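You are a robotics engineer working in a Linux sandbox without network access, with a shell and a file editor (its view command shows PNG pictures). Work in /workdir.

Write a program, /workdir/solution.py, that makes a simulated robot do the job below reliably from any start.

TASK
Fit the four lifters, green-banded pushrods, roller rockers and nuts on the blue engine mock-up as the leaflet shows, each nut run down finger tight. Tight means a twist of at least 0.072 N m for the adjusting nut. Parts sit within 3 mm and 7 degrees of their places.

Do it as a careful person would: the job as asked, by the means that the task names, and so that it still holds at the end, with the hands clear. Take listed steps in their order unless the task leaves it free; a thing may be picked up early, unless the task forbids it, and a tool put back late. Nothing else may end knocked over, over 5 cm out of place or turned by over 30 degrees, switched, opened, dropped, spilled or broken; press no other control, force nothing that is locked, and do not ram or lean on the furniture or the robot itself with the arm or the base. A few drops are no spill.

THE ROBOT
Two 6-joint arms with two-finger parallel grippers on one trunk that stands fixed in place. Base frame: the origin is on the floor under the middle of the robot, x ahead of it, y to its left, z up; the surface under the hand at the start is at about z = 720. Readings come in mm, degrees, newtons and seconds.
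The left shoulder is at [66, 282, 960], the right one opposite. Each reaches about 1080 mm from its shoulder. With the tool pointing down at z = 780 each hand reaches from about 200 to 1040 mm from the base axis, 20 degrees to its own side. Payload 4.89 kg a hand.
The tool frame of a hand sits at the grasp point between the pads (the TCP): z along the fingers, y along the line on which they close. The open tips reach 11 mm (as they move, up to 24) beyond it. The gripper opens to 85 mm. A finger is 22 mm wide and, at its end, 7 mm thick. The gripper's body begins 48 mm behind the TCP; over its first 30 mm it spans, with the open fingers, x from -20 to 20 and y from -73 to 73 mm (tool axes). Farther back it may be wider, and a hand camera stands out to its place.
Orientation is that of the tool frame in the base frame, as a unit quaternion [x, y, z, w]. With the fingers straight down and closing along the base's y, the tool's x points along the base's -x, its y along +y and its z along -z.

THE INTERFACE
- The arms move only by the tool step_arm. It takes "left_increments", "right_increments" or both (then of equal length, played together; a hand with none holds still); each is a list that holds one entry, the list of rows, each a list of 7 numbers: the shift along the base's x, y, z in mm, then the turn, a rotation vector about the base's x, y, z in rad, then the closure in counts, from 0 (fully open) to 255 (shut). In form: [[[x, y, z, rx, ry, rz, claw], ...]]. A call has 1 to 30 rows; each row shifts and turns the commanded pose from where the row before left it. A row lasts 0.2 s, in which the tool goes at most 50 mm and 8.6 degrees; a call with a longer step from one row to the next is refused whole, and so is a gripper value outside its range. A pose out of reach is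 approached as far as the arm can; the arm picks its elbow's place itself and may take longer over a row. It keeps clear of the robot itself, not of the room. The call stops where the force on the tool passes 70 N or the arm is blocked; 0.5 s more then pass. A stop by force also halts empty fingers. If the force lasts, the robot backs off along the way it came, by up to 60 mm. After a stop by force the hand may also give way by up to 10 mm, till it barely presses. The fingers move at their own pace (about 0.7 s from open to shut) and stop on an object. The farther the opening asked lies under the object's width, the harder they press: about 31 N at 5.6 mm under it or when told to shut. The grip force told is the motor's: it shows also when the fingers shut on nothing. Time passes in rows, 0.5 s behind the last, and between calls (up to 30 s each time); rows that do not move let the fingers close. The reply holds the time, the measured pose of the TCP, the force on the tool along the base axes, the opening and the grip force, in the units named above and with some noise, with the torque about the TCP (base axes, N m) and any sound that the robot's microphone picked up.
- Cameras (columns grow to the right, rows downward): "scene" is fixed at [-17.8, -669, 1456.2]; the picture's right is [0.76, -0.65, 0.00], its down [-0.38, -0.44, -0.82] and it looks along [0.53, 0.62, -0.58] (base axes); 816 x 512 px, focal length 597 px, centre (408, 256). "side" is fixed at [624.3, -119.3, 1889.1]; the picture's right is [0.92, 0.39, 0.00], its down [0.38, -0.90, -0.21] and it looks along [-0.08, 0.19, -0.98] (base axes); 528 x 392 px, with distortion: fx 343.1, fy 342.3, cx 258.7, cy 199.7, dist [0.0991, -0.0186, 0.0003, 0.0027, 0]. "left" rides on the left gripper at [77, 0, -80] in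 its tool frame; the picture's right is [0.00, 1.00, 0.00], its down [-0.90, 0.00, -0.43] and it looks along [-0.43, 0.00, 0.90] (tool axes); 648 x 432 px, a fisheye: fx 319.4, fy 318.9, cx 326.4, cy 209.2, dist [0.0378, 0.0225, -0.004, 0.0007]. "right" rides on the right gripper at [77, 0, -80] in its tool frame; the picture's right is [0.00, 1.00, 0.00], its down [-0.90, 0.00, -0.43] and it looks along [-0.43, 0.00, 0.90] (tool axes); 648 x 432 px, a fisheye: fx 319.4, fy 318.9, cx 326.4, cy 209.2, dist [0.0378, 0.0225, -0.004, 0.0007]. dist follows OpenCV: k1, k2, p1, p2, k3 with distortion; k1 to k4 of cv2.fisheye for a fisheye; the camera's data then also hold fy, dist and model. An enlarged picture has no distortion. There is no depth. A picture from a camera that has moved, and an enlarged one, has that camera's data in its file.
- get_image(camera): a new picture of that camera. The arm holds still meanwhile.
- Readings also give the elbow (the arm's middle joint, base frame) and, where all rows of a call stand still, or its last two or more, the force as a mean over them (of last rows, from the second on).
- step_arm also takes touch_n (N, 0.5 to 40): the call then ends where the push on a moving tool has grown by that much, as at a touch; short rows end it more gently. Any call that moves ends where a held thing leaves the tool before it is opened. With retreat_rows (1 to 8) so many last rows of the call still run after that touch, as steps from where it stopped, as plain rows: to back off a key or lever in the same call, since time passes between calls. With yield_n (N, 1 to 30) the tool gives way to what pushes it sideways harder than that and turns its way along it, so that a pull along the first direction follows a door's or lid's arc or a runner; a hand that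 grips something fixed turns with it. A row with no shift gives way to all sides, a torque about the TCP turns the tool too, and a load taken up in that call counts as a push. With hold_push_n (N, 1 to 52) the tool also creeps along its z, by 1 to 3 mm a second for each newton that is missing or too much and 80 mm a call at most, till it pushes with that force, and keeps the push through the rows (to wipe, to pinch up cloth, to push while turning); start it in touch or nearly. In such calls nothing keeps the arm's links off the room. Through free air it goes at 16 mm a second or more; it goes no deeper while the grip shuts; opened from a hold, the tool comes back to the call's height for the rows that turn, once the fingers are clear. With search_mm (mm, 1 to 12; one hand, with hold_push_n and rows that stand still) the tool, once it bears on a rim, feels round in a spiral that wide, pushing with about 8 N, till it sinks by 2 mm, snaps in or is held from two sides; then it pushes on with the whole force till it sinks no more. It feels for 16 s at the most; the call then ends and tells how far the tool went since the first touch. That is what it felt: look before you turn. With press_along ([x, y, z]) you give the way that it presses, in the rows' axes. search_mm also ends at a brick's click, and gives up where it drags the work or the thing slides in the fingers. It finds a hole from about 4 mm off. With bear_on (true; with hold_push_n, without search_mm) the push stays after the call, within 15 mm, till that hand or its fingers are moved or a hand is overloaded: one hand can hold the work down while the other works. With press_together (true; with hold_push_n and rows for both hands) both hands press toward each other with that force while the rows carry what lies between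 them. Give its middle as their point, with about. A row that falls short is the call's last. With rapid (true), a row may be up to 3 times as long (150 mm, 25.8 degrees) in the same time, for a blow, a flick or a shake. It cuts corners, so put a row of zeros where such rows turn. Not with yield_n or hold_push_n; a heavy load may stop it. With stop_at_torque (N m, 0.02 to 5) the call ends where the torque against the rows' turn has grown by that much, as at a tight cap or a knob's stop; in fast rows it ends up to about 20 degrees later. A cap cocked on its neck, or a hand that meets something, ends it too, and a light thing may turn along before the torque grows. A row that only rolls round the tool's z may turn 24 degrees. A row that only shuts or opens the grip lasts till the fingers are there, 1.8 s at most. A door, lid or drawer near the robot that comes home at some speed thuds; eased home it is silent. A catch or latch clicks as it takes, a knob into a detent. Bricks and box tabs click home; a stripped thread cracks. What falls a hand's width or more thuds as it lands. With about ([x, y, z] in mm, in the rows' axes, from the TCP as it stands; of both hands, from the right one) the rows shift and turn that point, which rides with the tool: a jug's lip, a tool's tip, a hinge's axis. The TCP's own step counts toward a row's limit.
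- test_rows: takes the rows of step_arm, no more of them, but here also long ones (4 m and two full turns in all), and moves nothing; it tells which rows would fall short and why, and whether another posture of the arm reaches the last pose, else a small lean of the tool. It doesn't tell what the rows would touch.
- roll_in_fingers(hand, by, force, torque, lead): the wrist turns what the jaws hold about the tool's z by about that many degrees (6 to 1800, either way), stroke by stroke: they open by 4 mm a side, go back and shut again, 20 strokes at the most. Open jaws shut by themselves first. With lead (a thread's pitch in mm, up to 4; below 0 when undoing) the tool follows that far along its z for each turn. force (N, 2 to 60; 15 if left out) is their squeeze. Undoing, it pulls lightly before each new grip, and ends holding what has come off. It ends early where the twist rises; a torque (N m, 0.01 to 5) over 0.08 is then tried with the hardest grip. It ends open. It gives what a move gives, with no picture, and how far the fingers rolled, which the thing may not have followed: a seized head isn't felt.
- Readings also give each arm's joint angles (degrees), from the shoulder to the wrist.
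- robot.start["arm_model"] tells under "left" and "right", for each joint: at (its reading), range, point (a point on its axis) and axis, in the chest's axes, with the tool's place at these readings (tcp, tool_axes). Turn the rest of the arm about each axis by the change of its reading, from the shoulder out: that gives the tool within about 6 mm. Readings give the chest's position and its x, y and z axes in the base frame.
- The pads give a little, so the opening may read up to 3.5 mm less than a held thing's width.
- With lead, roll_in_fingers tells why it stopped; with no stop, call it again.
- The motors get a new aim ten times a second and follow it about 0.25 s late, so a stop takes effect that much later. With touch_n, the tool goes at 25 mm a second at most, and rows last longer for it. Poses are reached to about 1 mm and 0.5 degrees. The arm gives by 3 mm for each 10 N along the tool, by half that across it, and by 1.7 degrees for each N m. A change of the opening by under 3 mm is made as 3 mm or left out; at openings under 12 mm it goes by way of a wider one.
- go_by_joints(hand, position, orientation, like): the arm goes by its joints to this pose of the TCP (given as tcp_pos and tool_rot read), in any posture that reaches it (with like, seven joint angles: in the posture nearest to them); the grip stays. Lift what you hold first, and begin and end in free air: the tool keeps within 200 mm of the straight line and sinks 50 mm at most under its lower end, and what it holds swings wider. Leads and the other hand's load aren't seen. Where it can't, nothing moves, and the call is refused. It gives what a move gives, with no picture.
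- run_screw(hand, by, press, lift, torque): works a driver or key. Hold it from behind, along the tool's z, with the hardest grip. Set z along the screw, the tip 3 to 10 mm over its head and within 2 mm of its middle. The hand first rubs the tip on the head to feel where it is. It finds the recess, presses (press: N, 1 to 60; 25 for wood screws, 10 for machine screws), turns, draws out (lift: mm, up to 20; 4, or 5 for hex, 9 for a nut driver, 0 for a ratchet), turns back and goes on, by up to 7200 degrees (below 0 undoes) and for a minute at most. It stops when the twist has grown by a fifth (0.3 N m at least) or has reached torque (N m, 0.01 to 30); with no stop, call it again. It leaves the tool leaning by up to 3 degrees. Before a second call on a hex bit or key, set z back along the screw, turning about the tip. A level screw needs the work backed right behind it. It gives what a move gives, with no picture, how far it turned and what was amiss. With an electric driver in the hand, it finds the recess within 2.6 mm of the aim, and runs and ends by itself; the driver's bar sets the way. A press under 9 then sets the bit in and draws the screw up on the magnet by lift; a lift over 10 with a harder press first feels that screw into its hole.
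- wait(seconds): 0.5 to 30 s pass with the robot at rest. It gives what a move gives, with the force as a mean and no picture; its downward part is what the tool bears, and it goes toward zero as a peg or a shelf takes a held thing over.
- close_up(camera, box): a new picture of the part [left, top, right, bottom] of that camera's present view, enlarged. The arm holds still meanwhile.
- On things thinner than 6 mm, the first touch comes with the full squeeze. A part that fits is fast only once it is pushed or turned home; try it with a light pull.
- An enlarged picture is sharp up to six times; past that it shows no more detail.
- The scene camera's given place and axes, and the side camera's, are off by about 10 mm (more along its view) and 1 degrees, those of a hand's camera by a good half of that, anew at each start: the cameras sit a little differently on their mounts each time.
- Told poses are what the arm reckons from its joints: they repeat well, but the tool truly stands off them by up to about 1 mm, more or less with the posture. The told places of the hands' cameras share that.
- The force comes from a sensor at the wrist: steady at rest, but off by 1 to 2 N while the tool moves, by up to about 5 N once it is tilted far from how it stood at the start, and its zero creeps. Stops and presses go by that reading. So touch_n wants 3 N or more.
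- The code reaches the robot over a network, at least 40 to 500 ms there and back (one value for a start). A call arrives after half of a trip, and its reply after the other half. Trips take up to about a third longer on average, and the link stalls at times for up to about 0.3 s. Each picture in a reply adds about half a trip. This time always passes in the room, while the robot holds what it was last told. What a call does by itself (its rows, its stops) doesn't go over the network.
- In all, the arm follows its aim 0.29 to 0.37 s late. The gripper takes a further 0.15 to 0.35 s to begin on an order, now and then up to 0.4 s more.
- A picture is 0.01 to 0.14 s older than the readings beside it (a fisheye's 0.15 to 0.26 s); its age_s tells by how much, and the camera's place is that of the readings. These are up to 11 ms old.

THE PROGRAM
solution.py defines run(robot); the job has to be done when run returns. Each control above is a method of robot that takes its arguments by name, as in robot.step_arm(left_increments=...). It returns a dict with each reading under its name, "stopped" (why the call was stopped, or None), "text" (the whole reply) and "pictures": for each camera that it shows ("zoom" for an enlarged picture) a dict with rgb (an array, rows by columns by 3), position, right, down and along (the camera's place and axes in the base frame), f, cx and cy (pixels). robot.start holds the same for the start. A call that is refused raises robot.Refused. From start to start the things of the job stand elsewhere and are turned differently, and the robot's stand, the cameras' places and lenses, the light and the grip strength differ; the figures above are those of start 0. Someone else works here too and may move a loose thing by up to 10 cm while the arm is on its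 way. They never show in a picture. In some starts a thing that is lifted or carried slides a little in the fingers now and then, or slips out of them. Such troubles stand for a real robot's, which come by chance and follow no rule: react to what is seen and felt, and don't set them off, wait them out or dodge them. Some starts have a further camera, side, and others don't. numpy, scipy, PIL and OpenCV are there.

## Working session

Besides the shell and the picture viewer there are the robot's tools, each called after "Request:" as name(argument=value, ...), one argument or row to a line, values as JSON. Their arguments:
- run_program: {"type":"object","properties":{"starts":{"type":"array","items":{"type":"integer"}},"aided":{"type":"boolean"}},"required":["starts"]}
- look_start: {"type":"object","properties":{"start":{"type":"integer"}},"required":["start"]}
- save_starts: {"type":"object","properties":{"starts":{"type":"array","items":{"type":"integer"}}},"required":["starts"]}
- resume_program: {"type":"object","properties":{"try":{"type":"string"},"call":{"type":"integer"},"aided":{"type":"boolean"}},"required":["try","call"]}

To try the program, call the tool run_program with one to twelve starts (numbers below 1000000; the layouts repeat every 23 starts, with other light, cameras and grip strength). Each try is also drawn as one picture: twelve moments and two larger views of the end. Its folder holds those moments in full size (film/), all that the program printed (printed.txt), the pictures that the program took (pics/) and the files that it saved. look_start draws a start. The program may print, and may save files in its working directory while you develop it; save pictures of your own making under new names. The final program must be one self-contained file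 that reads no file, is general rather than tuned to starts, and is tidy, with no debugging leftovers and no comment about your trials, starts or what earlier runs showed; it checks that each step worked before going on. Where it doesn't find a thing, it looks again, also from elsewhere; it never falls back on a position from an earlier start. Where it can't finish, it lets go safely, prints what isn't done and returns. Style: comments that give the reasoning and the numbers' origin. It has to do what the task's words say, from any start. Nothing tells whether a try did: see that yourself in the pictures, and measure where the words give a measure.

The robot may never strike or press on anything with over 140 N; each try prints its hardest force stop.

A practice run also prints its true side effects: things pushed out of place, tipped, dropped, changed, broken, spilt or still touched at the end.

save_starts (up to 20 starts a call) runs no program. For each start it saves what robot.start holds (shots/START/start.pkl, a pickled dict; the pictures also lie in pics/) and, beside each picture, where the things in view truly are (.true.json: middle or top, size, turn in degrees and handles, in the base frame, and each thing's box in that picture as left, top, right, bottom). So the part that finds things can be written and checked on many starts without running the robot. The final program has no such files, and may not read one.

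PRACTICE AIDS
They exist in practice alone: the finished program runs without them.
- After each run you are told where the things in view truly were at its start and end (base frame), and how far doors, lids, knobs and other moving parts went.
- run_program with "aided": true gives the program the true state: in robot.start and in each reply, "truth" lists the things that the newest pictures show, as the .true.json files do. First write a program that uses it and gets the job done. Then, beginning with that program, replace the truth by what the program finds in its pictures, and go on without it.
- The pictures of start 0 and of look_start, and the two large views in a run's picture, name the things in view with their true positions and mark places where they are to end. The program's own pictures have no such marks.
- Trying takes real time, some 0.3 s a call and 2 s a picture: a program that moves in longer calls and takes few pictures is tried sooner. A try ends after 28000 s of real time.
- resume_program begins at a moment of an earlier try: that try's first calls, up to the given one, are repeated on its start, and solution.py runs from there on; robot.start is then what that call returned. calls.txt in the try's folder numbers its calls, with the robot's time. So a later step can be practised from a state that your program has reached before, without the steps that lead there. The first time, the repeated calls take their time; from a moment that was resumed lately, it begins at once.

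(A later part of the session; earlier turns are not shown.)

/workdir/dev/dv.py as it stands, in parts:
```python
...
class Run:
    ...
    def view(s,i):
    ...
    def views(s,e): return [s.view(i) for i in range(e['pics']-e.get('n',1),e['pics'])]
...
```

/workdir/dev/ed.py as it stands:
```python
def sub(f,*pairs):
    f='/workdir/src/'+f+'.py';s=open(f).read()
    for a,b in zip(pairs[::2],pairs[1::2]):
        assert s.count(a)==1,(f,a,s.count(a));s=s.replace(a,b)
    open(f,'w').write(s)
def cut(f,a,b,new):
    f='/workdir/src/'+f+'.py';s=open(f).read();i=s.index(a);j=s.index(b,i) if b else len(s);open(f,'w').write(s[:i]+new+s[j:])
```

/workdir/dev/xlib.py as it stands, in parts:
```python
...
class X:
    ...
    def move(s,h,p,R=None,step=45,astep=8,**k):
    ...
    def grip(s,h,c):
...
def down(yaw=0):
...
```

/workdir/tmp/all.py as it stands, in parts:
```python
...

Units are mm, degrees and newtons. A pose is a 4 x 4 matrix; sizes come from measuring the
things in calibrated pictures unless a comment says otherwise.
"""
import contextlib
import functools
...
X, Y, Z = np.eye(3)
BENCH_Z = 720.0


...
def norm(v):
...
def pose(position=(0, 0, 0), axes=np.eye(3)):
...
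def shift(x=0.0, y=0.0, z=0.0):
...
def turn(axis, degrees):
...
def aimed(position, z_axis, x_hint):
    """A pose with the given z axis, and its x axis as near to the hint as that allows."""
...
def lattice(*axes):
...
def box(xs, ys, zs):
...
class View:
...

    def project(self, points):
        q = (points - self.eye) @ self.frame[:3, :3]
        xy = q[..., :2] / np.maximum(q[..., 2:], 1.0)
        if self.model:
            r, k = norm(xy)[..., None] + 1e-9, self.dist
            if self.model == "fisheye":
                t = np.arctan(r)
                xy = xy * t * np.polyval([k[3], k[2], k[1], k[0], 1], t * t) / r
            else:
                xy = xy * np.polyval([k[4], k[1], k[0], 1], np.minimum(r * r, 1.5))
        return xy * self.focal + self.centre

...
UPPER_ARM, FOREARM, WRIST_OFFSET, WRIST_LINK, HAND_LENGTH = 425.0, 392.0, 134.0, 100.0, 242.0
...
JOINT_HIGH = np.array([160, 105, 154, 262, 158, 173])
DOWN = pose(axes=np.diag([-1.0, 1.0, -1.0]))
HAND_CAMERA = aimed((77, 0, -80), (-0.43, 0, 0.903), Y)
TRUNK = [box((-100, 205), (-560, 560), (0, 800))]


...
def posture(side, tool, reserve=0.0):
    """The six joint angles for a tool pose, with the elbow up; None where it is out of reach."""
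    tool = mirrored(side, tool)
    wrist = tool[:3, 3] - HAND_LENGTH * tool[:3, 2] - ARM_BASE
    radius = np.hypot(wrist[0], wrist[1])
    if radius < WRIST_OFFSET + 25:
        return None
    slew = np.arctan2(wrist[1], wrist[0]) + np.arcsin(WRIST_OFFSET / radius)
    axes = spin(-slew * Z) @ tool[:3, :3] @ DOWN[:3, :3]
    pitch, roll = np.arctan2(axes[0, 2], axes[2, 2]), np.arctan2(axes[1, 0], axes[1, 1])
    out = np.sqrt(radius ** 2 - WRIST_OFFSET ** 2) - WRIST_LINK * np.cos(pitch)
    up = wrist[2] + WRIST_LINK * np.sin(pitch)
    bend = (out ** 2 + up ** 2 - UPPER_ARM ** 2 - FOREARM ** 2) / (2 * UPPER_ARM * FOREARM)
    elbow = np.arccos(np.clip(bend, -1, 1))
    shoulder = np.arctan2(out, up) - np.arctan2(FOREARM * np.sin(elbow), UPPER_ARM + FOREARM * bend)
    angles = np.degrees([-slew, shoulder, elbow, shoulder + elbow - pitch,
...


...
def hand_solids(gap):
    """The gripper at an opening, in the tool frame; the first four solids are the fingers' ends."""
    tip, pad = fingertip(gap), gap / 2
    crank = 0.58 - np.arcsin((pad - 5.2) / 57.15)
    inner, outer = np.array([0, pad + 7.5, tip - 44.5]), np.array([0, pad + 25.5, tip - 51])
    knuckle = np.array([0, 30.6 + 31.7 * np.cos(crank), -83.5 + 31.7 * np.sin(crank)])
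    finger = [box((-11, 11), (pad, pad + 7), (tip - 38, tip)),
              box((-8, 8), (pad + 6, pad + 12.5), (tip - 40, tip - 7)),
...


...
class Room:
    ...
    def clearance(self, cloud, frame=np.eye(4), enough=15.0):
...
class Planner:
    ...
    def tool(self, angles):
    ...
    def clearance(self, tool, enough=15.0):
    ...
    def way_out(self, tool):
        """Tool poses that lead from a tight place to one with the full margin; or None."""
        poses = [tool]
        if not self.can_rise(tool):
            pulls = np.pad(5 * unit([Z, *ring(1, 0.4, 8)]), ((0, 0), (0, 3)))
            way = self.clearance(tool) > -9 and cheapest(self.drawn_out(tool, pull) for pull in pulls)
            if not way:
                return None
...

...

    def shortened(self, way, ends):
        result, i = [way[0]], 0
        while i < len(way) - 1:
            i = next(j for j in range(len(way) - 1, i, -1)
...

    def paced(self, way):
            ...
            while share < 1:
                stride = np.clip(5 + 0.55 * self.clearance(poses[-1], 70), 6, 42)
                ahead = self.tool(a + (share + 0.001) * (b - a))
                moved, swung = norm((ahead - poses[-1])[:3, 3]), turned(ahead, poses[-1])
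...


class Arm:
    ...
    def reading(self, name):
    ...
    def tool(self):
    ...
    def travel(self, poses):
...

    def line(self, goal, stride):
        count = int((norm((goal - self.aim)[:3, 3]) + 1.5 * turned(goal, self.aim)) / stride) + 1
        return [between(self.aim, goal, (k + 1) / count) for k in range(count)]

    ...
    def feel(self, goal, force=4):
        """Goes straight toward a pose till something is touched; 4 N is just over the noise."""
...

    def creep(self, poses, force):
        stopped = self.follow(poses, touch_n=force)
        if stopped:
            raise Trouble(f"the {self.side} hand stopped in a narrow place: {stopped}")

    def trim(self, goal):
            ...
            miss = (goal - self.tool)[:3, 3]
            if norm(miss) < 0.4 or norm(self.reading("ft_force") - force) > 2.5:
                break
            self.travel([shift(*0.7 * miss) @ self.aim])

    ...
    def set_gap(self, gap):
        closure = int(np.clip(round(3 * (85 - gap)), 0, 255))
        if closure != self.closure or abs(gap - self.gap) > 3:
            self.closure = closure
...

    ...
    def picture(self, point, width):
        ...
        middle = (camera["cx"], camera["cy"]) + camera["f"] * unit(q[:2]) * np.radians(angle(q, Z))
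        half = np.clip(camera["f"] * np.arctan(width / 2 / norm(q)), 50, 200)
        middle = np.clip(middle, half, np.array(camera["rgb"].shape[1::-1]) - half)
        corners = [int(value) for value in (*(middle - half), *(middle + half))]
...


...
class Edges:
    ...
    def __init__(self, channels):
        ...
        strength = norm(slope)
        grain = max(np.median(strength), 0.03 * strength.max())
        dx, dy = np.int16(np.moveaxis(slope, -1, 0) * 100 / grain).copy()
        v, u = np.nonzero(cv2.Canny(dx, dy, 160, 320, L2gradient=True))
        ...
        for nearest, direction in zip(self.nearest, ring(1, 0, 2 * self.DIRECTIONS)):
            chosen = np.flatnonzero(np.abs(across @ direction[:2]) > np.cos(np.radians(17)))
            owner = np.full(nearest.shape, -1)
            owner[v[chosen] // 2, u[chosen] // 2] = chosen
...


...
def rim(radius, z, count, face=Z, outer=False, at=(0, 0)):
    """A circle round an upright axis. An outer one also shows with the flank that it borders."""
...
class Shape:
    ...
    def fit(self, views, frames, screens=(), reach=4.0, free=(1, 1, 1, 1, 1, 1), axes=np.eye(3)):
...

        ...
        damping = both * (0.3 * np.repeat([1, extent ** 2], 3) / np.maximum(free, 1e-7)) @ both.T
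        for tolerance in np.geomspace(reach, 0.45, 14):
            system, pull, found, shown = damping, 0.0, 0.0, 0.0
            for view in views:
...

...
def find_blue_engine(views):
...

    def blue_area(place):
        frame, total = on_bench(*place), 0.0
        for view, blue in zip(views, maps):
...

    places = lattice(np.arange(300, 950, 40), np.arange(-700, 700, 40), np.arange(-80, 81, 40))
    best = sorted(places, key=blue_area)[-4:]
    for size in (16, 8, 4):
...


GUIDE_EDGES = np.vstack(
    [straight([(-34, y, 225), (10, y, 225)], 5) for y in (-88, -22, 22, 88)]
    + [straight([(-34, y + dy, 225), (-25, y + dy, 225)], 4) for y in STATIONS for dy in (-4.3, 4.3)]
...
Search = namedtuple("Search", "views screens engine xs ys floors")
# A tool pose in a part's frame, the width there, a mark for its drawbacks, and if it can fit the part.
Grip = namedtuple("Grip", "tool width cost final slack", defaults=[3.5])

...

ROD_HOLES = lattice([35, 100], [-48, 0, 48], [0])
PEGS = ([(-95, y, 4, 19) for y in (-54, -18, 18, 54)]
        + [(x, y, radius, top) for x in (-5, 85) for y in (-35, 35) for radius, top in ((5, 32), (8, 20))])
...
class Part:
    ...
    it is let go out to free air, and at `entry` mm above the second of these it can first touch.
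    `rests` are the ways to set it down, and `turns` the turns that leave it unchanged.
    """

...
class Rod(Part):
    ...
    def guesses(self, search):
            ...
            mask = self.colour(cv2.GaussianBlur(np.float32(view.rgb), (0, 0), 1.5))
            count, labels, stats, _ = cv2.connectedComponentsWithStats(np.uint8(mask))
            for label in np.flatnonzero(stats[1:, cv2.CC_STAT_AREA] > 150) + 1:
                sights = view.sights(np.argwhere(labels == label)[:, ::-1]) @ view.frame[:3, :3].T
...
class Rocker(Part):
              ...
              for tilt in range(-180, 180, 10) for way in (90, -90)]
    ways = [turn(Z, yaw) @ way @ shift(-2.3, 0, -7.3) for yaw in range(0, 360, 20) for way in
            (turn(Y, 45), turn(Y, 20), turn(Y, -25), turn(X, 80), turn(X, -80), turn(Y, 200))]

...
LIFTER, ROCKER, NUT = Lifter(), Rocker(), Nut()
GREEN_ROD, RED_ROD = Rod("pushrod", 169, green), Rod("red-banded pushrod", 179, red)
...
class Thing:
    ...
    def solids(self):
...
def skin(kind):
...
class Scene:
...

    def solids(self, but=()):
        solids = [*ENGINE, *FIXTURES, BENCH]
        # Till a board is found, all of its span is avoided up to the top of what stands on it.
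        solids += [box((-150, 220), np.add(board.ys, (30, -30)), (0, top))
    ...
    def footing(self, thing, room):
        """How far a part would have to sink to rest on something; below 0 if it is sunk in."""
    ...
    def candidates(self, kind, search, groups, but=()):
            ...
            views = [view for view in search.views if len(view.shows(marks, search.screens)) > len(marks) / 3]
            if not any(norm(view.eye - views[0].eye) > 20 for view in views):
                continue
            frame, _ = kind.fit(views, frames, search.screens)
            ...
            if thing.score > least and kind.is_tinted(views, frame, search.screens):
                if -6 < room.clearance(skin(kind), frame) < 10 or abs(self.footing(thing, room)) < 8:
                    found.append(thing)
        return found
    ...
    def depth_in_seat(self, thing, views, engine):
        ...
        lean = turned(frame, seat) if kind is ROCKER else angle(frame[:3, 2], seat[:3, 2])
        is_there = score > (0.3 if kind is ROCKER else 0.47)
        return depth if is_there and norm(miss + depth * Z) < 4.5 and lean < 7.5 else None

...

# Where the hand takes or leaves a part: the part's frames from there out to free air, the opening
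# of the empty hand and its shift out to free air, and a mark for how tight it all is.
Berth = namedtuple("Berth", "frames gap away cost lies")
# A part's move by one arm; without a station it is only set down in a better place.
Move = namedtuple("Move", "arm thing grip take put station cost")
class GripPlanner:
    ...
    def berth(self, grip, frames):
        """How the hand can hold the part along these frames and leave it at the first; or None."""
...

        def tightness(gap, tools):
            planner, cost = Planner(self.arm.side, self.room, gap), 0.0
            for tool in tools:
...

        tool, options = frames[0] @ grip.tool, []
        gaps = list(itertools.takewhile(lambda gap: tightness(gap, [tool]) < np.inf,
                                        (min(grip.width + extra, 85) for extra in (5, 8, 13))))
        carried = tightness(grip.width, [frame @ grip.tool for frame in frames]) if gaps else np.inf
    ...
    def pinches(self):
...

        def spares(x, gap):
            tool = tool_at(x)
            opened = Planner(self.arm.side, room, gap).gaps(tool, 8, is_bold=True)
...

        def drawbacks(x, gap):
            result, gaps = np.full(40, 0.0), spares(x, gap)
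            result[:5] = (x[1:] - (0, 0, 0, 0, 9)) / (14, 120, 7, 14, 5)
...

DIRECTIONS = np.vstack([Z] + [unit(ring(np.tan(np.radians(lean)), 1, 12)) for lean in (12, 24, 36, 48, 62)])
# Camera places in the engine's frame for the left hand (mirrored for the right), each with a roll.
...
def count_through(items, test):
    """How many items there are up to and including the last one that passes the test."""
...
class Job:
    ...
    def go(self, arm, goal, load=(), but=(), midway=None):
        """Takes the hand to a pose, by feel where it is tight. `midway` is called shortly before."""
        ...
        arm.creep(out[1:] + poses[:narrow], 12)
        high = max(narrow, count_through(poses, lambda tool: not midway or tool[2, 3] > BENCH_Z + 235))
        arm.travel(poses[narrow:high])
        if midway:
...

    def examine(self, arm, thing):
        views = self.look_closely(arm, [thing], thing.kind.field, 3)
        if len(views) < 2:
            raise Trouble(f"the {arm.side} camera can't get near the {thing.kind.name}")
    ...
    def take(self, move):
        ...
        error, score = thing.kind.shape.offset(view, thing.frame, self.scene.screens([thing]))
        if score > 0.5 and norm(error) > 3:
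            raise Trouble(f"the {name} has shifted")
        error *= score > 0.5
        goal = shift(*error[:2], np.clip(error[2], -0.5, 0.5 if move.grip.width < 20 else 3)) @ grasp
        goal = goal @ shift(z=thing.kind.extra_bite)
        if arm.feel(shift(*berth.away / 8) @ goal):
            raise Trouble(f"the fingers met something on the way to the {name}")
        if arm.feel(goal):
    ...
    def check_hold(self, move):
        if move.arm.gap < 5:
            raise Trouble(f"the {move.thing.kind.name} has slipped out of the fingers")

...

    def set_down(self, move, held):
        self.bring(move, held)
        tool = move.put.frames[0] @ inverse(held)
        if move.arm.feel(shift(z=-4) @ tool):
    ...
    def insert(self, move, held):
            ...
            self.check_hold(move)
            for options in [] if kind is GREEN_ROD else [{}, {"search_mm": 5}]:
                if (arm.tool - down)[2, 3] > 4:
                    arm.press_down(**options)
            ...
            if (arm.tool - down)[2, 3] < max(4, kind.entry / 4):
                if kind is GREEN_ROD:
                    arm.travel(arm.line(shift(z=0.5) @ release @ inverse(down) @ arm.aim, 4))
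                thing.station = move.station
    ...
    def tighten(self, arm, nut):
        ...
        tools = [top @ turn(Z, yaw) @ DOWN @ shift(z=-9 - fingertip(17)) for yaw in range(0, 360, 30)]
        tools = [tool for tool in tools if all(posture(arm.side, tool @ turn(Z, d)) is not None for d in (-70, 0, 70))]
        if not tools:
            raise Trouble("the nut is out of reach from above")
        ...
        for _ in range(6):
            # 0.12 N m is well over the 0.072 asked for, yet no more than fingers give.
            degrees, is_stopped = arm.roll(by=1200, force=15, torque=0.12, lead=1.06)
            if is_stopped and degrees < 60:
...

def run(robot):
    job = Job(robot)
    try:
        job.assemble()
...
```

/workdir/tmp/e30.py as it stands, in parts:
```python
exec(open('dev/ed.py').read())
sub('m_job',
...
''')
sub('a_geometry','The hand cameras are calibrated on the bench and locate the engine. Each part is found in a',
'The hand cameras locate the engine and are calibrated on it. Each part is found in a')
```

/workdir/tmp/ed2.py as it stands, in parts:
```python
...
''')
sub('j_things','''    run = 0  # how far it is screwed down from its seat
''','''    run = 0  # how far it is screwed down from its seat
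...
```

```bash
cd /workdir && cat src/*.py > tmp/before_tidy.py && cat > tmp/e31.py <<'EOF'
exec(open('dev/ed.py').read())
sub('a_geometry',
'''Units are mm, degrees and newtons. A pose is a 4 x 4 matrix; sizes come from measuring the
things in calibrated pictures unless a comment says otherwise.
''','''Units are mm, degrees and newtons. A pose is a 4 x 4 matrix; sizes come from measuring the
things in calibrated pictures unless a comment says otherwise. A "cost" or "mark" only ranks
options: its weights make unlike drawbacks comparable and have no meaning beyond that.
''',
'BENCH_Z = 720.0\n',"BENCH_Z = 720.0  # the bench's top, from the robot's description; calibrating refines it\n")
sub('b_view','''    def project(self, points):
''','''    def project(self, points):
        """The pixels of points in the base frame, by OpenCV's radial lens models."""
''')
sub('c_body',
'''DOWN = pose(axes=np.diag([-1.0, 1.0, -1.0]))
HAND_CAMERA = aimed((77, 0, -80), (-0.43, 0, 0.903), Y)
TRUNK = [box((-100, 205), (-560, 560), (0, 800))]
''','''DOWN = pose(axes=np.diag([-1.0, 1.0, -1.0]))  # the fingers point down and close along y
HAND_CAMERA = aimed((77, 0, -80), (-0.43, 0, 0.903), Y)  # in the tool frame, as the description has it
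TRUNK = [box((-100, 205), (-560, 560), (0, 800))]  # the robot's own stand, with room to spare
''',
'''    if radius < WRIST_OFFSET + 25:
''','''    if radius < WRIST_OFFSET + 25:  # this near its axis, the first joint would have to whip round
''',
'''    """The gripper at an opening, in the tool frame; the first four solids are the fingers' ends."""
''','''    """The gripper at an opening, in the tool frame; the first four solids are the fingers' ends.

    Each finger is a pad on a four-bar linkage. Behind them come the body, the wrist, a plug, and
    the camera on its bracket.
    """
''')
sub('e_arm',
'''    def shortened(self, way, ends):
''','''    def shortened(self, way, ends):
        """The way without the postures that can be skipped."""
''',
'''                stride = np.clip(5 + 0.55 * self.clearance(poses[-1], 70), 6, 42)
''','''                # 42 mm and 7.8 degrees stay under the 50 mm and 8.6 degrees that a row may have.
                stride = np.clip(5 + 0.55 * self.clearance(poses[-1], 70), 6, 42)
''',
'''        """Tool poses that lead from a tight place to one with the full margin; or None."""
''','''        """Tool poses that lead from a tight place to one with the full margin; or None.

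        A hand may start up to 9 mm inside the model, which is about what the allowances add to it.
        """
''',
'''    def line(self, goal, stride):
''','''    def line(self, goal, stride):
        """Poses straight to a goal, a stride apart; a degree counts as 1.5 mm at the hand's rim."""
''',
'''    def creep(self, poses, force):
''','''    def creep(self, poses, force):
        """Goes slowly where nothing ought to be touched, and stops if something is."""
''',
'''            if norm(miss) < 0.4 or norm(self.reading("ft_force") - force) > 2.5:
''','''            if norm(miss) < 0.4 or norm(self.reading("ft_force") - force) > 2.5:  # the noise is 1 to 2 N
''',
'''        closure = int(np.clip(round(3 * (85 - gap)), 0, 255))
''','''        closure = int(np.clip(round(3 * (85 - gap)), 0, 255))  # 255 counts span 85 mm
''',
'''        half = np.clip(camera["f"] * np.arctan(width / 2 / norm(q)), 50, 200)
''','''        # A box 100 pixels wide is enlarged about six times, past which it shows no more.
        half = np.clip(camera["f"] * np.arctan(width / 2 / norm(q)), 50, 200)
''')
sub('h_edges',
'''        grain = max(np.median(strength), 0.03 * strength.max())
''','''        # Cameras differ in grain and contrast, so an edge has to be 1.6 to 3.2 times the grain.
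        grain = max(np.median(strength), 0.03 * strength.max())
''',
'''            chosen = np.flatnonzero(np.abs(across @ direction[:2]) > np.cos(np.radians(17)))
''','''            # The directions lie 15 degrees apart; 17 to either side lets them overlap.
            chosen = np.flatnonzero(np.abs(across @ direction[:2]) > np.cos(np.radians(17)))
''',
'''        for tolerance in np.geomspace(reach, 0.45, 14):
''','''        for tolerance in np.geomspace(reach, 0.45, 14):  # it narrows to about a pixel
''')
sub('i_engine',
'''    def blue_area(place):
''','''    def blue_area(place):  # in square mm; the head is not blue, and hides some of the block
''',
'''    places = lattice(np.arange(300, 950, 40), np.arange(-700, 700, 40), np.arange(-80, 81, 40))
''','''    # All of the bench within the arms' reach is tried coarsely, and the best places ever more finely.
    places = lattice(np.arange(300, 950, 40), np.arange(-700, 700, 40), np.arange(-80, 81, 40))
''',
'''GUIDE_EDGES = np.vstack(
''','''# The two guide plates are flat and distinct, so they are looked for first. The base plate with its
# bolts, the studs, the valves and the bores then pin the frame down.
GUIDE_EDGES = np.vstack(
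''')
sub('j_things',
'''# A tool pose in a part's frame, the width there, a mark for its drawbacks, and if it can fit the part.
''','''# A tool pose in a part's frame, the width there, a mark for its drawbacks, whether it can fit the
# part, and how far the opening may read off that width (the pads give by up to 3.5 mm).
''',
'''ROD_HOLES = lattice([35, 100], [-48, 0, 48], [0])
''','''# In the boards' own frames: the stand's six holes, and the pegs as (x, y, radius, top).
ROD_HOLES = lattice([35, 100], [-48, 0, 48], [0])
''',
'''    `rests` are the ways to set it down, and `turns` the turns that leave it unchanged.
''','''    `rests` are the ways to set it down, and `turns` the turns that leave it unchanged. `guesses`
    yields a group of rough frames for each place where the pictures suggest such a part.
''',
'''            count, labels, stats, _ = cv2.connectedComponentsWithStats(np.uint8(mask))
''','''            _, labels, stats, _ = cv2.connectedComponentsWithStats(np.uint8(mask))
''',
'''    ways = [turn(Z, yaw) @ way @ shift(-2.3, 0, -7.3) for yaw in range(0, 360, 20) for way in
''','''    # How it may lie round its middle: on the boss, nose or tail down; on either side; on its back.
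    ways = [turn(Z, yaw) @ way @ shift(-2.3, 0, -7.3) for yaw in range(0, 360, 20) for way in
''')
sub('k_scene',
'''    def solids(self, but=()):
''','''    def solids(self, but=()):
        """All that an arm has to keep clear of."""
''',
'''            if not any(norm(view.eye - views[0].eye) > 20 for view in views):
''','''            if not any(norm(view.eye - views[0].eye) > 20 for view in views):  # depth takes two eyes
''',
'''                if -6 < room.clearance(skin(kind), frame) < 10 or abs(self.footing(thing, room)) < 8:
''','''                # A real part neither floats nor is sunk into something, but for the survey's error.
                if -6 < room.clearance(skin(kind), frame) < 10 or abs(self.footing(thing, room)) < 8:
''',
'''        is_there = score > (0.3 if kind is ROCKER else 0.47)
''','''        is_there = score > (0.3 if kind is ROCKER else 0.47)  # rockers in a row blur each other's outlines
''')
sub('l_plan',
'''# Where the hand takes or leaves a part: the part's frames from there out to free air, the opening
# of the empty hand and its shift out to free air, and a mark for how tight it all is.
''','''# Where the hand takes or leaves a part: the part's frames from there out to free air, the opening
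# of the empty hand and its shift out to free air, a mark for how tight it all is, and how the part
# lies while the fingers are open.
''',
'''        def tightness(gap, tools):
''','''        def tightness(gap, tools):  # infinite where the hand does not fit
''',
'''        tool, options = frames[0] @ grip.tool, []
        gaps =''','''        tool, options = frames[0] @ grip.tool, []
        # The fingers stand 2.5 to 6.5 mm off the part: more forgives errors, less fits between things.
        gaps =''',
'''        def spares(x, gap):
''','''        def spares(x, gap):  # the room round each piece of the hand, while it is open and as it shuts
''',
'''        def drawbacks(x, gap):
''','''        def drawbacks(x, gap):  # how far it is from a square grip 9 mm deep with 7 mm of room all round
''')
sub('m_job',
'''DIRECTIONS = np.vstack(''','''# The directions from which a camera may look at something.
DIRECTIONS = np.vstack(''',
'''        high = max(narrow, count_through(poses, lambda tool: not midway or tool[2, 3] > BENCH_Z + 235))
''','''        # Midway is where the hand dips under the engine's head, 235 mm up, for the last time.
        high = max(narrow, count_through(poses, lambda tool: not midway or tool[2, 3] > BENCH_Z + 235))
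''',
'''    def examine(self, arm, thing):
''','''    def examine(self, arm, thing):
        """Measures a part from close by, and sees that its neighbours are still in their places."""
''',
'''        if score > 0.5 and norm(error) > 3:
''','''        if score > 0.5 and norm(error) > 3:  # more than the arm and the camera can be off together
''',
'''        goal = shift(*error[:2], np.clip(''','''        # The height is corrected only a little: the tips end just above the bench or a thin part.
        goal = shift(*error[:2], np.clip(''',
'''        if arm.feel(shift(*berth.away / 8) @ goal):
''','''        # A touch within the last 6 mm is what the part lies on, and only wants easing off.
        if arm.feel(shift(*berth.away / 8) @ goal):
''',
'''        if move.arm.gap < 5:
''','''        if move.arm.gap < 5:  # the thinnest part, a rod, is 8 mm across
''',
'''    def set_down(self, move, held):
''','''    def set_down(self, move, held):
        """Lowers the part onto its spot till it touches, and lets go."""
''',
'''            for options in [] if kind is GREEN_ROD else [{}, {"search_mm": 5}]:
''','''            # What has caught on a rim is pressed lightly, then felt in. A rod would only swivel.
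            for options in [] if kind is GREEN_ROD else [{}, {"search_mm": 5}]:
''',
'''                if kind is GREEN_ROD:
                    arm.travel(''','''                if kind is GREEN_ROD:  # it went in upright, and is now leant into its guide fork
                    arm.travel(''',
'''        tools = [tool for tool in tools if all(posture(arm.side, tool @ turn(Z, d)) is not None for d in (-70, 0, 70))]
''','''        tools = [tool for tool in tools  # the wrist needs room for its strokes
                 if all(posture(arm.side, tool @ turn(Z, degrees)) is not None for degrees in (-70, 0, 70))]
''',
'''            # 0.12 N m is well over the 0.072 asked for, yet no more than fingers give.
''','''            # 0.12 N m is well over the 0.072 asked for, yet no more than fingers give. The lead
            # is that of a rocker stud's thread, 24 turns to the inch.
''',
'''def run(robot):
''','''def run(robot):
    """Does the job, says how it went, and takes the hands clear."""
''')
EOF
python tmp/e31.py && cat src/*.py > tmp/all.py && python - <<'EOF'
import ast,difflib
def strip(f):
    t=ast.parse(open(f).read())
    for n in ast.walk(t):
        if isinstance(n,(ast.FunctionDef,ast.ClassDef,ast.Module)) and ast.get_docstring(n): n.body=n.body[1:] or [ast.Pass()]
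    return ast.unparse(t).splitlines()
print('\n'.join(l for l in difflib.unified_diff(strip('/workdir/tmp/before_tidy.py'),strip('/workdir/tmp/all.py'),n=0,lineterm='')))
EOF
awk 'length>120' tmp/all.py | wc -l; grep -niE "trial|start [0-9]|debug|earlier|truth|open\(" tmp/all.py | grep -v is_open; cat tmp/k1.txt | tail -n +16
```

```text
--- 
+++ 
@@ -867 +867 @@
-            count, labels, stats, _ = cv2.connectedComponentsWithStats(np.uint8(mask))
+            _, labels, stats, _ = cv2.connectedComponentsWithStats(np.uint8(mask))
@@ -1579 +1579 @@
-        tools = [tool for tool in tools if all((posture(arm.side, tool @ turn(Z, d)) is not None for d in (-70, 0, 70)))]
+        tools = [tool for tool in tools if all((posture(arm.side, tool @ turn(Z, degrees)) is not None for degrees in (-70, 0, 70)))]
0
115 lu [170, -399, 25] RD15 60s
116 ll [-83, 302, 41] RD7 19s
```

```bash
cd /workdir && python - <<'EOF'
exec(open('dev/ed.py').read())
sub('m_job',"dips under the engine's head, 235 mm up, for the last time.","last dips below the top of the engine's head, 235 mm up.")
EOF
renice -n 19 -p 1959; cat src/*.py > solution.py; rm -rf tmp/src_031; cp -r src tmp/src_031; OMP_NUM_THREADS=1 timeout 560 python -W ignore dev/smoke.py 0 0.0 1 2>&1 | tail -5 | cut -c1-200; cmp solution.py <(cat src/*.py) && echo same
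```

```text
All sixteen parts are fitted, and the nuts are tight.
smoke done 64
samebash: renice: command not found
```

```bash
cd /workdir && python -c "import os;os.setpriority(os.PRIO_PROCESS,1959,19)"; tail -n +18 tmp/k1.txt; df -h /workdir | tail -1
```

```text
117 nu [191, -274, 21] RD11 28s
118 ns [213, 350, 21] D6 7s
119 nl [223, 186, 8] PD12 24s
120 pl [101, -374, 4] D15 4s
/dev/vda        252G  3.4G   78G   5% /
```

Request:
run_program(
  starts=[134,136,137,116,117,119,121,127],
)

```text
start 134: the program ran to its end; ended at 2843 s after 821 calls; force stops 0; side effects: none; picture: runs/031_start134/film.png
truly, at the start (base frame, mm): solid lifter middle [366.0, 174.0, 745.0], turned -170.0 degrees; green-banded pushrod middle [573.0, 329.0, 809.0], turned -88.0 degrees; roller rocker middle [540.0, -334.0, 739.0], turned 173.0 degrees; solid lifter middle [401.0, 32.0, 745.0], turned 27.0 degrees; green-banded pushrod middle [577.0, 233.0, 809.0], turned -88.0 degrees; roller rocker middle [385.0, -168.0, 743.0], turned 173.0 degrees; solid lifter middle [447.0, 183.0, 745.0], turned -98.0 degrees; green-banded pushrod middle [638.0, 331.0, 809.0], turned -88.0 degrees; roller rocker middle [712.0, -215.0, 739.0], turned 104.0 degrees; solid lifter middle [397.0, 246.0, 745.0], turned 59.0 degrees; green-banded pushrod middle [640.0, 284.0, 809.0], turned -88.0 degrees; roller rocker middle [608.0, -347.0, 743.0], turned -95.0 degrees; adjusting nut middle [379.0, -49.0, 728.0], turned -133.0 degrees; adjusting nut middle [525.0, -258.0, 740.0], turned 29.0 degrees; adjusting nut middle [585.0, -120.0, 736.0], turned 76.0 degrees; adjusting nut middle [504.0, -222.0, 740.0], turned 18.0 degrees
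truly, at the end (base frame, mm): solid lifter middle [465.0, 96.0, 791.0], turned 84.0 degrees; green-banded pushrod middle [479.0, -14.0, 894.0], turned -105.0 degrees; roller rocker middle [520.0, -56.0, 981.0], turned 178.0 degrees; solid lifter middle [465.0, 54.0, 791.0], turned 57.0 degrees; green-banded pushrod middle [479.0, 96.0, 894.0], turned -107.0 degrees; roller rocker middle [520.0, 96.0, 981.0], turned -180.0 degrees; solid lifter middle [465.0, -14.0, 791.0], turned -39.0 degrees; green-banded pushrod middle [479.0, 54.0, 894.0], turned -121.0 degrees; roller rocker middle [520.0, 54.0, 981.0], turned 180.0 degrees; solid lifter middle [465.0, -56.0, 791.0], turned 75.0 degrees; green-banded pushrod middle [479.0, -56.0, 894.0], turned -105.0 degrees; roller rocker middle [520.0, -14.0, 981.0], turned 178.0 degrees; adjusting nut middle [518.0, 96.0, 999.0], turned 40.0 degrees; adjusting nut middle [518.0, -14.0, 999.0], turned 50.0 degrees; adjusting nut middle [518.0, 54.0, 999.0], turned 26.0 degrees; adjusting nut middle [518.0, -56.0, 999.0], turned 52.0 degrees
All sixteen parts are fitted, and the nuts are tight.

start 136: the program ran to its end; ended at 3501 s after 1129 calls; force stops 0; side effects: none; picture: runs/031_start136/film.png
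truly, at the start (base frame, mm): solid lifter middle [778.0, 299.0, 745.0], turned -38.0 degrees; green-banded pushrod middle [662.0, 324.0, 809.0], turned -90.0 degrees; roller rocker middle [827.0, -23.0, 739.0], turned -149.0 degrees; solid lifter middle [769.0, 180.0, 745.0], turned 116.0 degrees; green-banded pushrod middle [662.0, 228.0, 809.0], turned -90.0 degrees; roller rocker middle [701.0, -386.0, 739.0], turned -167.0 degrees; solid lifter middle [657.0, 363.0, 745.0], turned 67.0 degrees; green-banded pushrod middle [727.0, 324.0, 809.0], turned -90.0 degrees; roller rocker middle [625.0, -163.0, 739.0], turned -19.0 degrees; solid lifter middle [499.0, 121.0, 745.0], turned -90.0 degrees; green-banded pushrod middle [727.0, 276.0, 809.0], turned -90.0 degrees; roller rocker middle [840.0, -157.0, 739.0], turned -119.0 degrees; adjusting nut middle [718.0, -198.0, 740.0], turned -62.0 degrees; adjusting nut middle [461.0, -157.0, 728.0], turned 89.0 degrees; adjusting nut middle [616.0, -319.0, 740.0], turned 89.0 degrees; adjusting nut middle [573.0, -344.0, 735.0], turned 26.0 degrees
truly, at the end (base frame, mm): solid lifter middle [565.0, -14.0, 791.0], turned 40.0 degrees; green-banded pushrod middle [579.0, -14.0, 894.0], turned -104.0 degrees; roller rocker middle [620.0, -56.0, 981.0], turned -180.0 degrees; solid lifter middle [565.0, -56.0, 791.0], turned -124.0 degrees; green-banded pushrod middle [579.0, 54.0, 894.0], turned -106.0 degrees; roller rocker middle [620.0, 96.0, 981.0], turned 179.0 degrees; solid lifter middle [565.0, 54.0, 791.0], turned -158.0 degrees; green-banded pushrod middle [579.0, 96.0, 894.0], turned -105.0 degrees; roller rocker middle [620.0, -14.0, 981.0], turned 179.0 degrees; solid lifter middle [565.0, 96.0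, 791.0], turned -137.0 degrees; green-banded pushrod middle [581.0, -56.0, 894.0], turned -105.0 degrees; roller rocker middle [620.0, 54.0, 981.0], turned -180.0 degrees; adjusting nut middle [618.0, 54.0, 999.0], turned 39.0 degrees; adjusting nut middle [618.0, 96.0, 999.0], turned 50.0 degrees; adjusting nut middle [618.0, -56.0, 999.0], turned 126.0 degrees; adjusting nut middle [618.0, -14.0, 999.0], turned 4.0 degrees
Trying again, as the left hand stopped in a narrow place: stopped in row 12 (left hand): the held thing left the tool; the commanded pose is now the measured one.
Trying again, as the right arm stopped on its way: stopped in row 4 (right hand): the held thing left the tool; the commanded pose is now the measured one.
All sixteen parts are fitted, and the nuts are tight.

start 137: the program ran to its end; ended at 3348 s after 922 calls; force stops 0; side effects: none; picture: runs/031_start137/film.png
truly, at the start (base frame, mm): solid lifter middle [363.0, 243.0, 745.0], turned 158.0 degrees; green-banded pushrod middle [564.0, 333.0, 809.0], turned -91.0 degrees; roller rocker middle [481.0, -252.0, 751.0], turned 90.0 degrees; solid lifter middle [661.0, 184.0, 745.0], turned -82.0 degrees; green-banded pushrod middle [563.0, 236.0, 809.0], turned -91.0 degrees; roller rocker middle [610.0, -364.0, 739.0], turned 135.0 degrees; solid lifter middle [383.0, 371.0, 745.0], turned -37.0 degrees; green-banded pushrod middle [629.0, 331.0, 809.0], turned -91.0 degrees; roller rocker middle [676.0, -273.0, 739.0], turned 74.0 degrees; solid lifter middle [691.0, 279.0, 745.0], turned 158.0 degrees; green-banded pushrod middle [628.0, 284.0, 809.0], turned -91.0 degrees; roller rocker middle [734.0, -176.0, 739.0], turned 113.0 degrees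; adjusting nut middle [376.0, -113.0, 728.0], turned 21.0 degrees; adjusting nut middle [512.0, -334.0, 728.0], turned 25.0 degrees; adjusting nut middle [513.0, -120.0, 736.0], turned -112.0 degrees; adjusting nut middle [606.0, -143.0, 728.0], turned -70.0 degrees
truly, at the end (base frame, mm): solid lifter middle [465.0, 96.0, 791.0], turned 116.0 degrees; green-banded pushrod middle [480.0, -56.0, 894.0], turned -105.0 degrees; roller rocker middle [520.0, 54.0, 981.0], turned -180.0 degrees; solid lifter middle [465.0, -56.0, 791.0], turned 36.0 degrees; green-banded pushrod middle [479.0, 96.0, 894.0], turned -117.0 degrees; roller rocker middle [520.0, 96.0, 981.0], turned -179.0 degrees; solid lifter middle [465.0, 54.0, 791.0], turned -158.0 degrees; green-banded pushrod middle [479.0, 54.0, 894.0], turned -106.0 degrees; roller rocker middle [520.0, -14.0, 981.0], turned 179.0 degrees; solid lifter middle [465.0, -14.0, 791.0], turned -82.0 degrees; green-banded pushrod middle [479.0, -14.0, 894.0], turned -108.0 degrees; roller rocker middle [520.0, -56.0, 981.0], turned 179.0 degrees; adjusting nut middle [518.0, 96.0, 999.0], turned 45.0 degrees; adjusting nut middle [518.0, 54.0, 999.0], turned 59.0 degrees; adjusting nut middle [518.0, -14.0, 999.0], turned 44.0 degrees; adjusting nut middle [518.0, -56.0, 999.0], turned 121.0 degrees
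All sixteen parts are fitted, and the nuts are tight.

start 116: the program ran to its end; ended at 3706 s after 1163 calls; force stops 0; side effects: none; picture: runs/031_start116/film.png
truly, at the start (base frame, mm): solid lifter middle [460.0, -84.0, 745.0], turned -133.0 degrees; green-banded pushrod middle [620.0, 73.0, 809.0], turned -90.0 degrees; roller rocker middle [525.0, -453.0, 751.0], turned 164.0 degrees; solid lifter middle [736.0, -72.0, 745.0], turned -3.0 degrees; green-banded pushrod middle [619.0, -23.0, 809.0], turned -90.0 degrees; roller rocker middle [482.0, -614.0, 739.0], turned 147.0 degrees; solid lifter middle [730.0, 73.0, 745.0], turned -99.0 degrees; green-banded pushrod middle [685.0, 72.0, 809.0], turned -90.0 degrees; roller rocker middle [755.0, -203.0, 739.0], turned 134.0 degrees; solid lifter middle [755.0, 116.0, 745.0], turned -57.0 degrees; green-banded pushrod middle [685.0, 25.0, 809.0], turned -90.0 degrees; roller rocker middle [558.0, -628.0, 739.0], turned 11.0 degrees; adjusting nut middle [464.0, -187.0, 733.0], turned -120.0 degrees; adjusting nut middle [774.0, -353.0, 728.0], turned -29.0 degrees; adjusting nut middle [453.0, -227.0, 728.0], turned -2.0 degrees; red-banded pushrod middle [620.0, 25.0, 813.0], turned -90.0 degrees
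truly, at the end (base frame, mm): solid lifter middle [515.0, -154.0, 791.0], turned -57.0 degrees; green-banded pushrod middle [529.0, -264.0, 894.0], turned -90.0 degrees; roller rocker middle [570.0, -264.0, 981.0], turned 180.0 degrees; solid lifter middle [515.0, -306.0, 791.0], turned -168.0 degrees; green-banded pushrod middle [529.0, -196.0, 894.0], turned -105.0 degrees; roller rocker middle [570.0, -154.0, 981.0], turned -180.0 degrees; solid lifter middle [515.0, -264.0, 791.0], turned 52.0 degrees; green-banded pushrod middle [529.0, -154.0, 894.0], turned -104.0 degrees; roller rocker middle [570.0, -306.0, 981.0], turned -180.0 degrees; solid lifter middle [515.0, -196.0, 791.0], turned 108.0 degrees; green-banded pushrod middle [529.0, -306.0, 894.0], turned -105.0 degrees; roller rocker middle [570.0, -196.0, 981.0], turned 180.0 degrees; adjusting nut middle [568.0, -264.0, 999.0], turned 23.0 degrees; adjusting nut middle [568.0, -196.0, 999.0], turned 73.0 degrees; adjusting nut middle [568.0, -154.0, 999.0], turned 22.0 degrees; adjusting nut middle [568.0, -306.0, 999.0], turned -151.0 degrees
Trying again, as the right arm stopped on its way: stopped in row 30 (right hand): the held thing left the tool; the commanded pose is now the measured one.
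Trying again, as the right hand stopped in a narrow place: stopped in row 10 (right hand): the held thing left the tool; the commanded pose is now the measured one.
Trying again, as no rocker is where one was seen.
All sixteen parts are fitted, and the nuts are tight.

start 117: the program ran to its end; ended at 3891 s after 1187 calls; force stops 0; side effects: none; picture: runs/031_start117/film.png
truly, at the start (base frame, mm): solid lifter middle [379.0, 148.0, 731.0], turned -94.0 degrees; green-banded pushrod middle [562.0, 324.0, 809.0], turned -90.0 degrees; roller rocker middle [416.0, -145.0, 741.0], turned 76.0 degrees; solid lifter middle [672.0, 214.0, 745.0], turned -145.0 degrees; green-banded pushrod middle [562.0, 228.0, 809.0], turned -90.0 degrees; roller rocker middle [597.0, -297.0, 751.0], turned 175.0 degrees; solid lifter middle [663.0, 272.0, 745.0], turned -156.0 degrees; green-banded pushrod middle [627.0, 324.0, 809.0], turned -90.0 degrees; roller rocker middle [701.0, 22.0, 739.0], turned 133.0 degrees; solid lifter middle [362.0, 312.0, 745.0], turned 13.0 degrees; green-banded pushrod middle [627.0, 276.0, 809.0], turned -90.0 degrees; roller rocker middle [369.0, -79.0, 739.0], turned 28.0 degrees; adjusting nut middle [702.0, -249.0, 728.0], turned -110.0 degrees; adjusting nut middle [609.0, -120.0, 736.0], turned -112.0 degrees; adjusting nut middle [618.0, -343.0, 728.0], turned -54.0 degrees; adjusting nut middle [632.0, -147.0, 728.0], turned -105.0 degrees
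truly, at the end (base frame, mm): solid lifter middle [465.0, 54.0, 791.0], turned 79.0 degrees; green-banded pushrod middle [479.0, 54.0, 894.0], turned -102.0 degrees; roller rocker middle [520.0, -14.0, 981.0], turned 180.0 degrees; solid lifter middle [465.0, -56.0, 791.0], turned -72.0 degrees; green-banded pushrod middle [479.0, -14.0, 894.0], turned -106.0 degrees; roller rocker middle [520.0, 54.0, 981.0], turned 180.0 degrees; solid lifter middle [465.0, -14.0, 791.0], turned 101.0 degrees; green-banded pushrod middle [479.0, 96.0, 894.0], turned -101.0 degrees; roller rocker middle [520.0, -56.0, 981.0], turned -180.0 degrees; solid lifter middle [465.0, 96.0, 791.0], turned 152.0 degrees; green-banded pushrod middle [479.0, -56.0, 894.0], turned -104.0 degrees; roller rocker middle [520.0, 96.0, 981.0], turned 179.0 degrees; adjusting nut middle [518.0, 96.0, 999.0], turned 51.0 degrees; adjusting nut middle [518.0, -56.0, 999.0], turned 94.0 degrees; adjusting nut middle [518.0, 54.0, 999.0], turned 44.0 degrees; adjusting nut middle [518.0, -14.0, 999.0], turned 38.0 degrees
Trying again, as the left arm stopped on its way: stopped in row 26 (left hand): the held thing left the tool; the commanded pose is now the measured one.
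Trying again, as the left hand stopped in a narrow place: stopped in row 25 (left hand): the held thing left the tool; the commanded pose is now the measured one.
Trying again, as a peg board is no longer where it was seen.
All sixteen parts are fitted, and the nuts are tight.

start 119: the program ran to its end; ended at 3242 s after 935 calls; force stops 0; side effects: none; picture: runs/031_start119/film.png
truly, at the start (base frame, mm): solid lifter middle [516.0, 367.0, 745.0], turned -30.0 degrees; green-banded pushrod middle [596.0, 309.0, 809.0], turned -95.0 degrees; roller rocker middle [561.0, -366.0, 739.0], turned 167.0 degrees; solid lifter middle [716.0, 296.0, 745.0], turned -128.0 degrees; green-banded pushrod middle [588.0, 213.0, 809.0], turned -95.0 degrees; roller rocker middle [584.0, -250.0, 751.0], turned 173.0 degrees; solid lifter middle [370.0, 290.0, 745.0], turned -40.0 degrees; green-banded pushrod middle [661.0, 303.0, 809.0], turned -95.0 degrees; roller rocker middle [395.0, -115.0, 739.0], turned -73.0 degrees; solid lifter middle [377.0, 348.0, 745.0], turned -22.0 degrees; green-banded pushrod middle [657.0, 256.0, 809.0], turned -95.0 degrees; roller rocker middle [726.0, -289.0, 733.0], turned 41.0 degrees; adjusting nut middle [415.0, -49.0, 733.0], turned -96.0 degrees; adjusting nut middle [369.0, -225.0, 728.0], turned -124.0 degrees; adjusting nut middle [525.0, -299.0, 740.0], turned -143.0 degrees; adjusting nut middle [643.0, -352.0, 728.0], turned 87.0 degrees
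truly, at the end (base frame, mm): solid lifter middle [465.0, -14.0, 791.0], turned 47.0 degrees; green-banded pushrod middle [479.0, 96.0, 894.0], turned -108.0 degrees; roller rocker middle [520.0, -14.0, 981.0], turned 178.0 degrees; solid lifter middle [465.0, -56.0, 791.0], turned 25.0 degrees; green-banded pushrod middle [479.0, -56.0, 894.0], turned -16.0 degrees; roller rocker middle [520.0, 96.0, 981.0], turned -180.0 degrees; solid lifter middle [465.0, 54.0, 791.0], turned -87.0 degrees; green-banded pushrod middle [479.0, 54.0, 894.0], turned -114.0 degrees; roller rocker middle [520.0, -56.0, 981.0], turned -179.0 degrees; solid lifter middle [465.0, 96.0, 791.0], turned -80.0 degrees; green-banded pushrod middle [480.0, -15.0, 894.0], turned -106.0 degrees; roller rocker middle [520.0, 54.0, 981.0], turned 180.0 degrees; adjusting nut middle [518.0, -14.0, 999.0], turned 67.0 degrees; adjusting nut middle [518.0, 96.0, 999.0], turned 37.0 degrees; adjusting nut middle [518.0, -56.0, 999.0], turned 35.0 degrees; adjusting nut middle [518.0, 54.0, 999.0], turned 43.0 degrees
Trying again, as a nut is no longer where it was seen.
All sixteen parts are fitted, and the nuts are tight.

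start 121: the program ran to its end; ended at 3500 s after 1121 calls; force stops 0; side effects: none; picture: runs/031_start121/film.png
truly, at the start (base frame, mm): solid lifter middle [769.0, 2.0, 745.0], turned 142.0 degrees; green-banded pushrod middle [612.0, 74.0, 809.0], turned -90.0 degrees; roller rocker middle [415.0, -356.0, 739.0], turned 74.0 degrees; solid lifter middle [729.0, -93.0, 745.0], turned 80.0 degrees; green-banded pushrod middle [612.0, -22.0, 809.0], turned -90.0 degrees; roller rocker middle [541.0, -482.0, 751.0], turned -6.0 degrees; solid lifter middle [598.0, -72.0, 745.0], turned -44.0 degrees; green-banded pushrod middle [677.0, 74.0, 809.0], turned -90.0 degrees; roller rocker middle [493.0, -390.0, 739.0], turned 141.0 degrees; solid lifter middle [424.0, 74.0, 745.0], turned -149.0 degrees; green-banded pushrod middle [677.0, 27.0, 809.0], turned -90.0 degrees; roller rocker middle [732.0, -593.0, 739.0], turned -173.0 degrees; adjusting nut middle [561.0, -583.0, 728.0], turned -37.0 degrees; adjusting nut middle [707.0, -379.0, 728.0], turned -22.0 degrees; adjusting nut middle [489.0, -597.0, 728.0], turned -35.0 degrees; adjusting nut middle [735.0, -492.0, 728.0], turned 109.0 degrees
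truly, at the end (base frame, mm): solid lifter middle [515.0, -154.0, 791.0], turned -140.0 degrees; green-banded pushrod middle [529.0, -264.0, 894.0], turned -103.0 degrees; roller rocker middle [570.0, -264.0, 981.0], turned 179.0 degrees; solid lifter middle [515.0, -306.0, 791.0], turned -177.0 degrees; green-banded pushrod middle [529.0, -154.0, 894.0], turned -120.0 degrees; roller rocker middle [570.0, -196.0, 981.0], turned 180.0 degrees; solid lifter middle [515.0, -264.0, 791.0], turned -27.0 degrees; green-banded pushrod middle [529.0, -196.0, 894.0], turned -105.0 degrees; roller rocker middle [570.0, -306.0, 981.0], turned 179.0 degrees; solid lifter middle [515.0, -196.0, 791.0], turned -135.0 degrees; green-banded pushrod middle [529.0, -306.0, 894.0], turned -105.0 degrees; roller rocker middle [570.0, -154.0, 981.0], turned -179.0 degrees; adjusting nut middle [568.0, -306.0, 999.0], turned 62.0 degrees; adjusting nut middle [568.0, -264.0, 999.0], turned -133.0 degrees; adjusting nut middle [568.0, -154.0, 999.0], turned 81.0 degrees; adjusting nut middle [568.0, -196.0, 999.0], turned -113.0 degrees
Trying again, as a peg board is no longer where it was seen.
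Trying again, as the right arm stopped on its way: stopped in row 10 (right hand): the held thing left the tool; the commanded pose is now the measured one.
All sixteen parts are fitted, and the nuts are tight.

start 127: the program ran to its end; ended at 4316 s after 1274 calls; force stops 0; side effects: none; picture: runs/031_start127/film.png
truly, at the start (base frame, mm): solid lifter middle [417.0, 121.0, 745.0], turned 109.0 degrees; green-banded pushrod middle [652.0, 247.0, 809.0], turned -87.0 degrees; roller rocker middle [752.0, -311.0, 739.0], turned -114.0 degrees; solid lifter middle [732.0, 114.0, 745.0], turned 113.0 degrees; green-banded pushrod middle [657.0, 151.0, 809.0], turned -87.0 degrees; roller rocker middle [445.0, -75.0, 739.0], turned -79.0 degrees; solid lifter middle [748.0, 50.0, 745.0], turned 38.0 degrees; green-banded pushrod middle [717.0, 250.0, 809.0], turned -87.0 degrees; roller rocker middle [508.0, -412.0, 739.0], turned 105.0 degrees; solid lifter middle [463.0, -26.0, 745.0], turned -78.0 degrees; green-banded pushrod middle [719.0, 202.0, 809.0], turned -87.0 degrees; roller rocker middle [431.0, -291.0, 740.0], turned 22.0 degrees; adjusting nut middle [538.0, -201.0, 736.0], turned 154.0 degrees; adjusting nut middle [705.0, -96.0, 733.0], turned 97.0 degrees; adjusting nut middle [647.0, -411.0, 728.0], turned -72.0 degrees; adjusting nut middle [759.0, -219.0, 728.0], turned -119.0 degrees
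truly, at the end (base frame, mm): solid lifter middle [515.0, 46.0, 791.0], turned 94.0 degrees; green-banded pushrod middle [529.0, 4.0, 894.0], turned -105.0 degrees; roller rocker middle [570.0, -64.0, 981.0], turned -179.0 degrees; solid lifter middle [515.0, -64.0, 791.0], turned -29.0 degrees; green-banded pushrod middle [529.0, -106.0, 894.0], turned -17.0 degrees; roller rocker middle [570.0, -106.0, 981.0], turned 180.0 degrees; solid lifter middle [515.0, -106.0, 791.0], turned 98.0 degrees; green-banded pushrod middle [529.0, 46.0, 894.0], turned -107.0 degrees; roller rocker middle [570.0, 46.0, 981.0], turned -180.0 degrees; solid lifter middle [515.0, 4.0, 791.0], turned -64.0 degrees; green-banded pushrod middle [529.0, -64.0, 894.0], turned -104.0 degrees; roller rocker middle [570.0, 4.0, 981.0], turned -179.0 degrees; adjusting nut middle [568.0, 4.0, 999.0], turned 84.0 degrees; adjusting nut middle [568.0, -106.0, 999.0], turned 82.0 degrees; adjusting nut middle [568.0, 46.0, 999.0], turned 37.0 degrees; adjusting nut middle [568.0, -64.0, 999.0], turned 38.0 degrees
Trying again, as the left arm stopped on its way: stopped in row 18 (left hand): the held thing left the tool; the commanded pose is now the measured one.
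Trying again, as a nut is no longer where it was seen.
Trying again, as a nut is no longer where it was seen.
All sixteen parts are fitted, and the nuts are tight.
```

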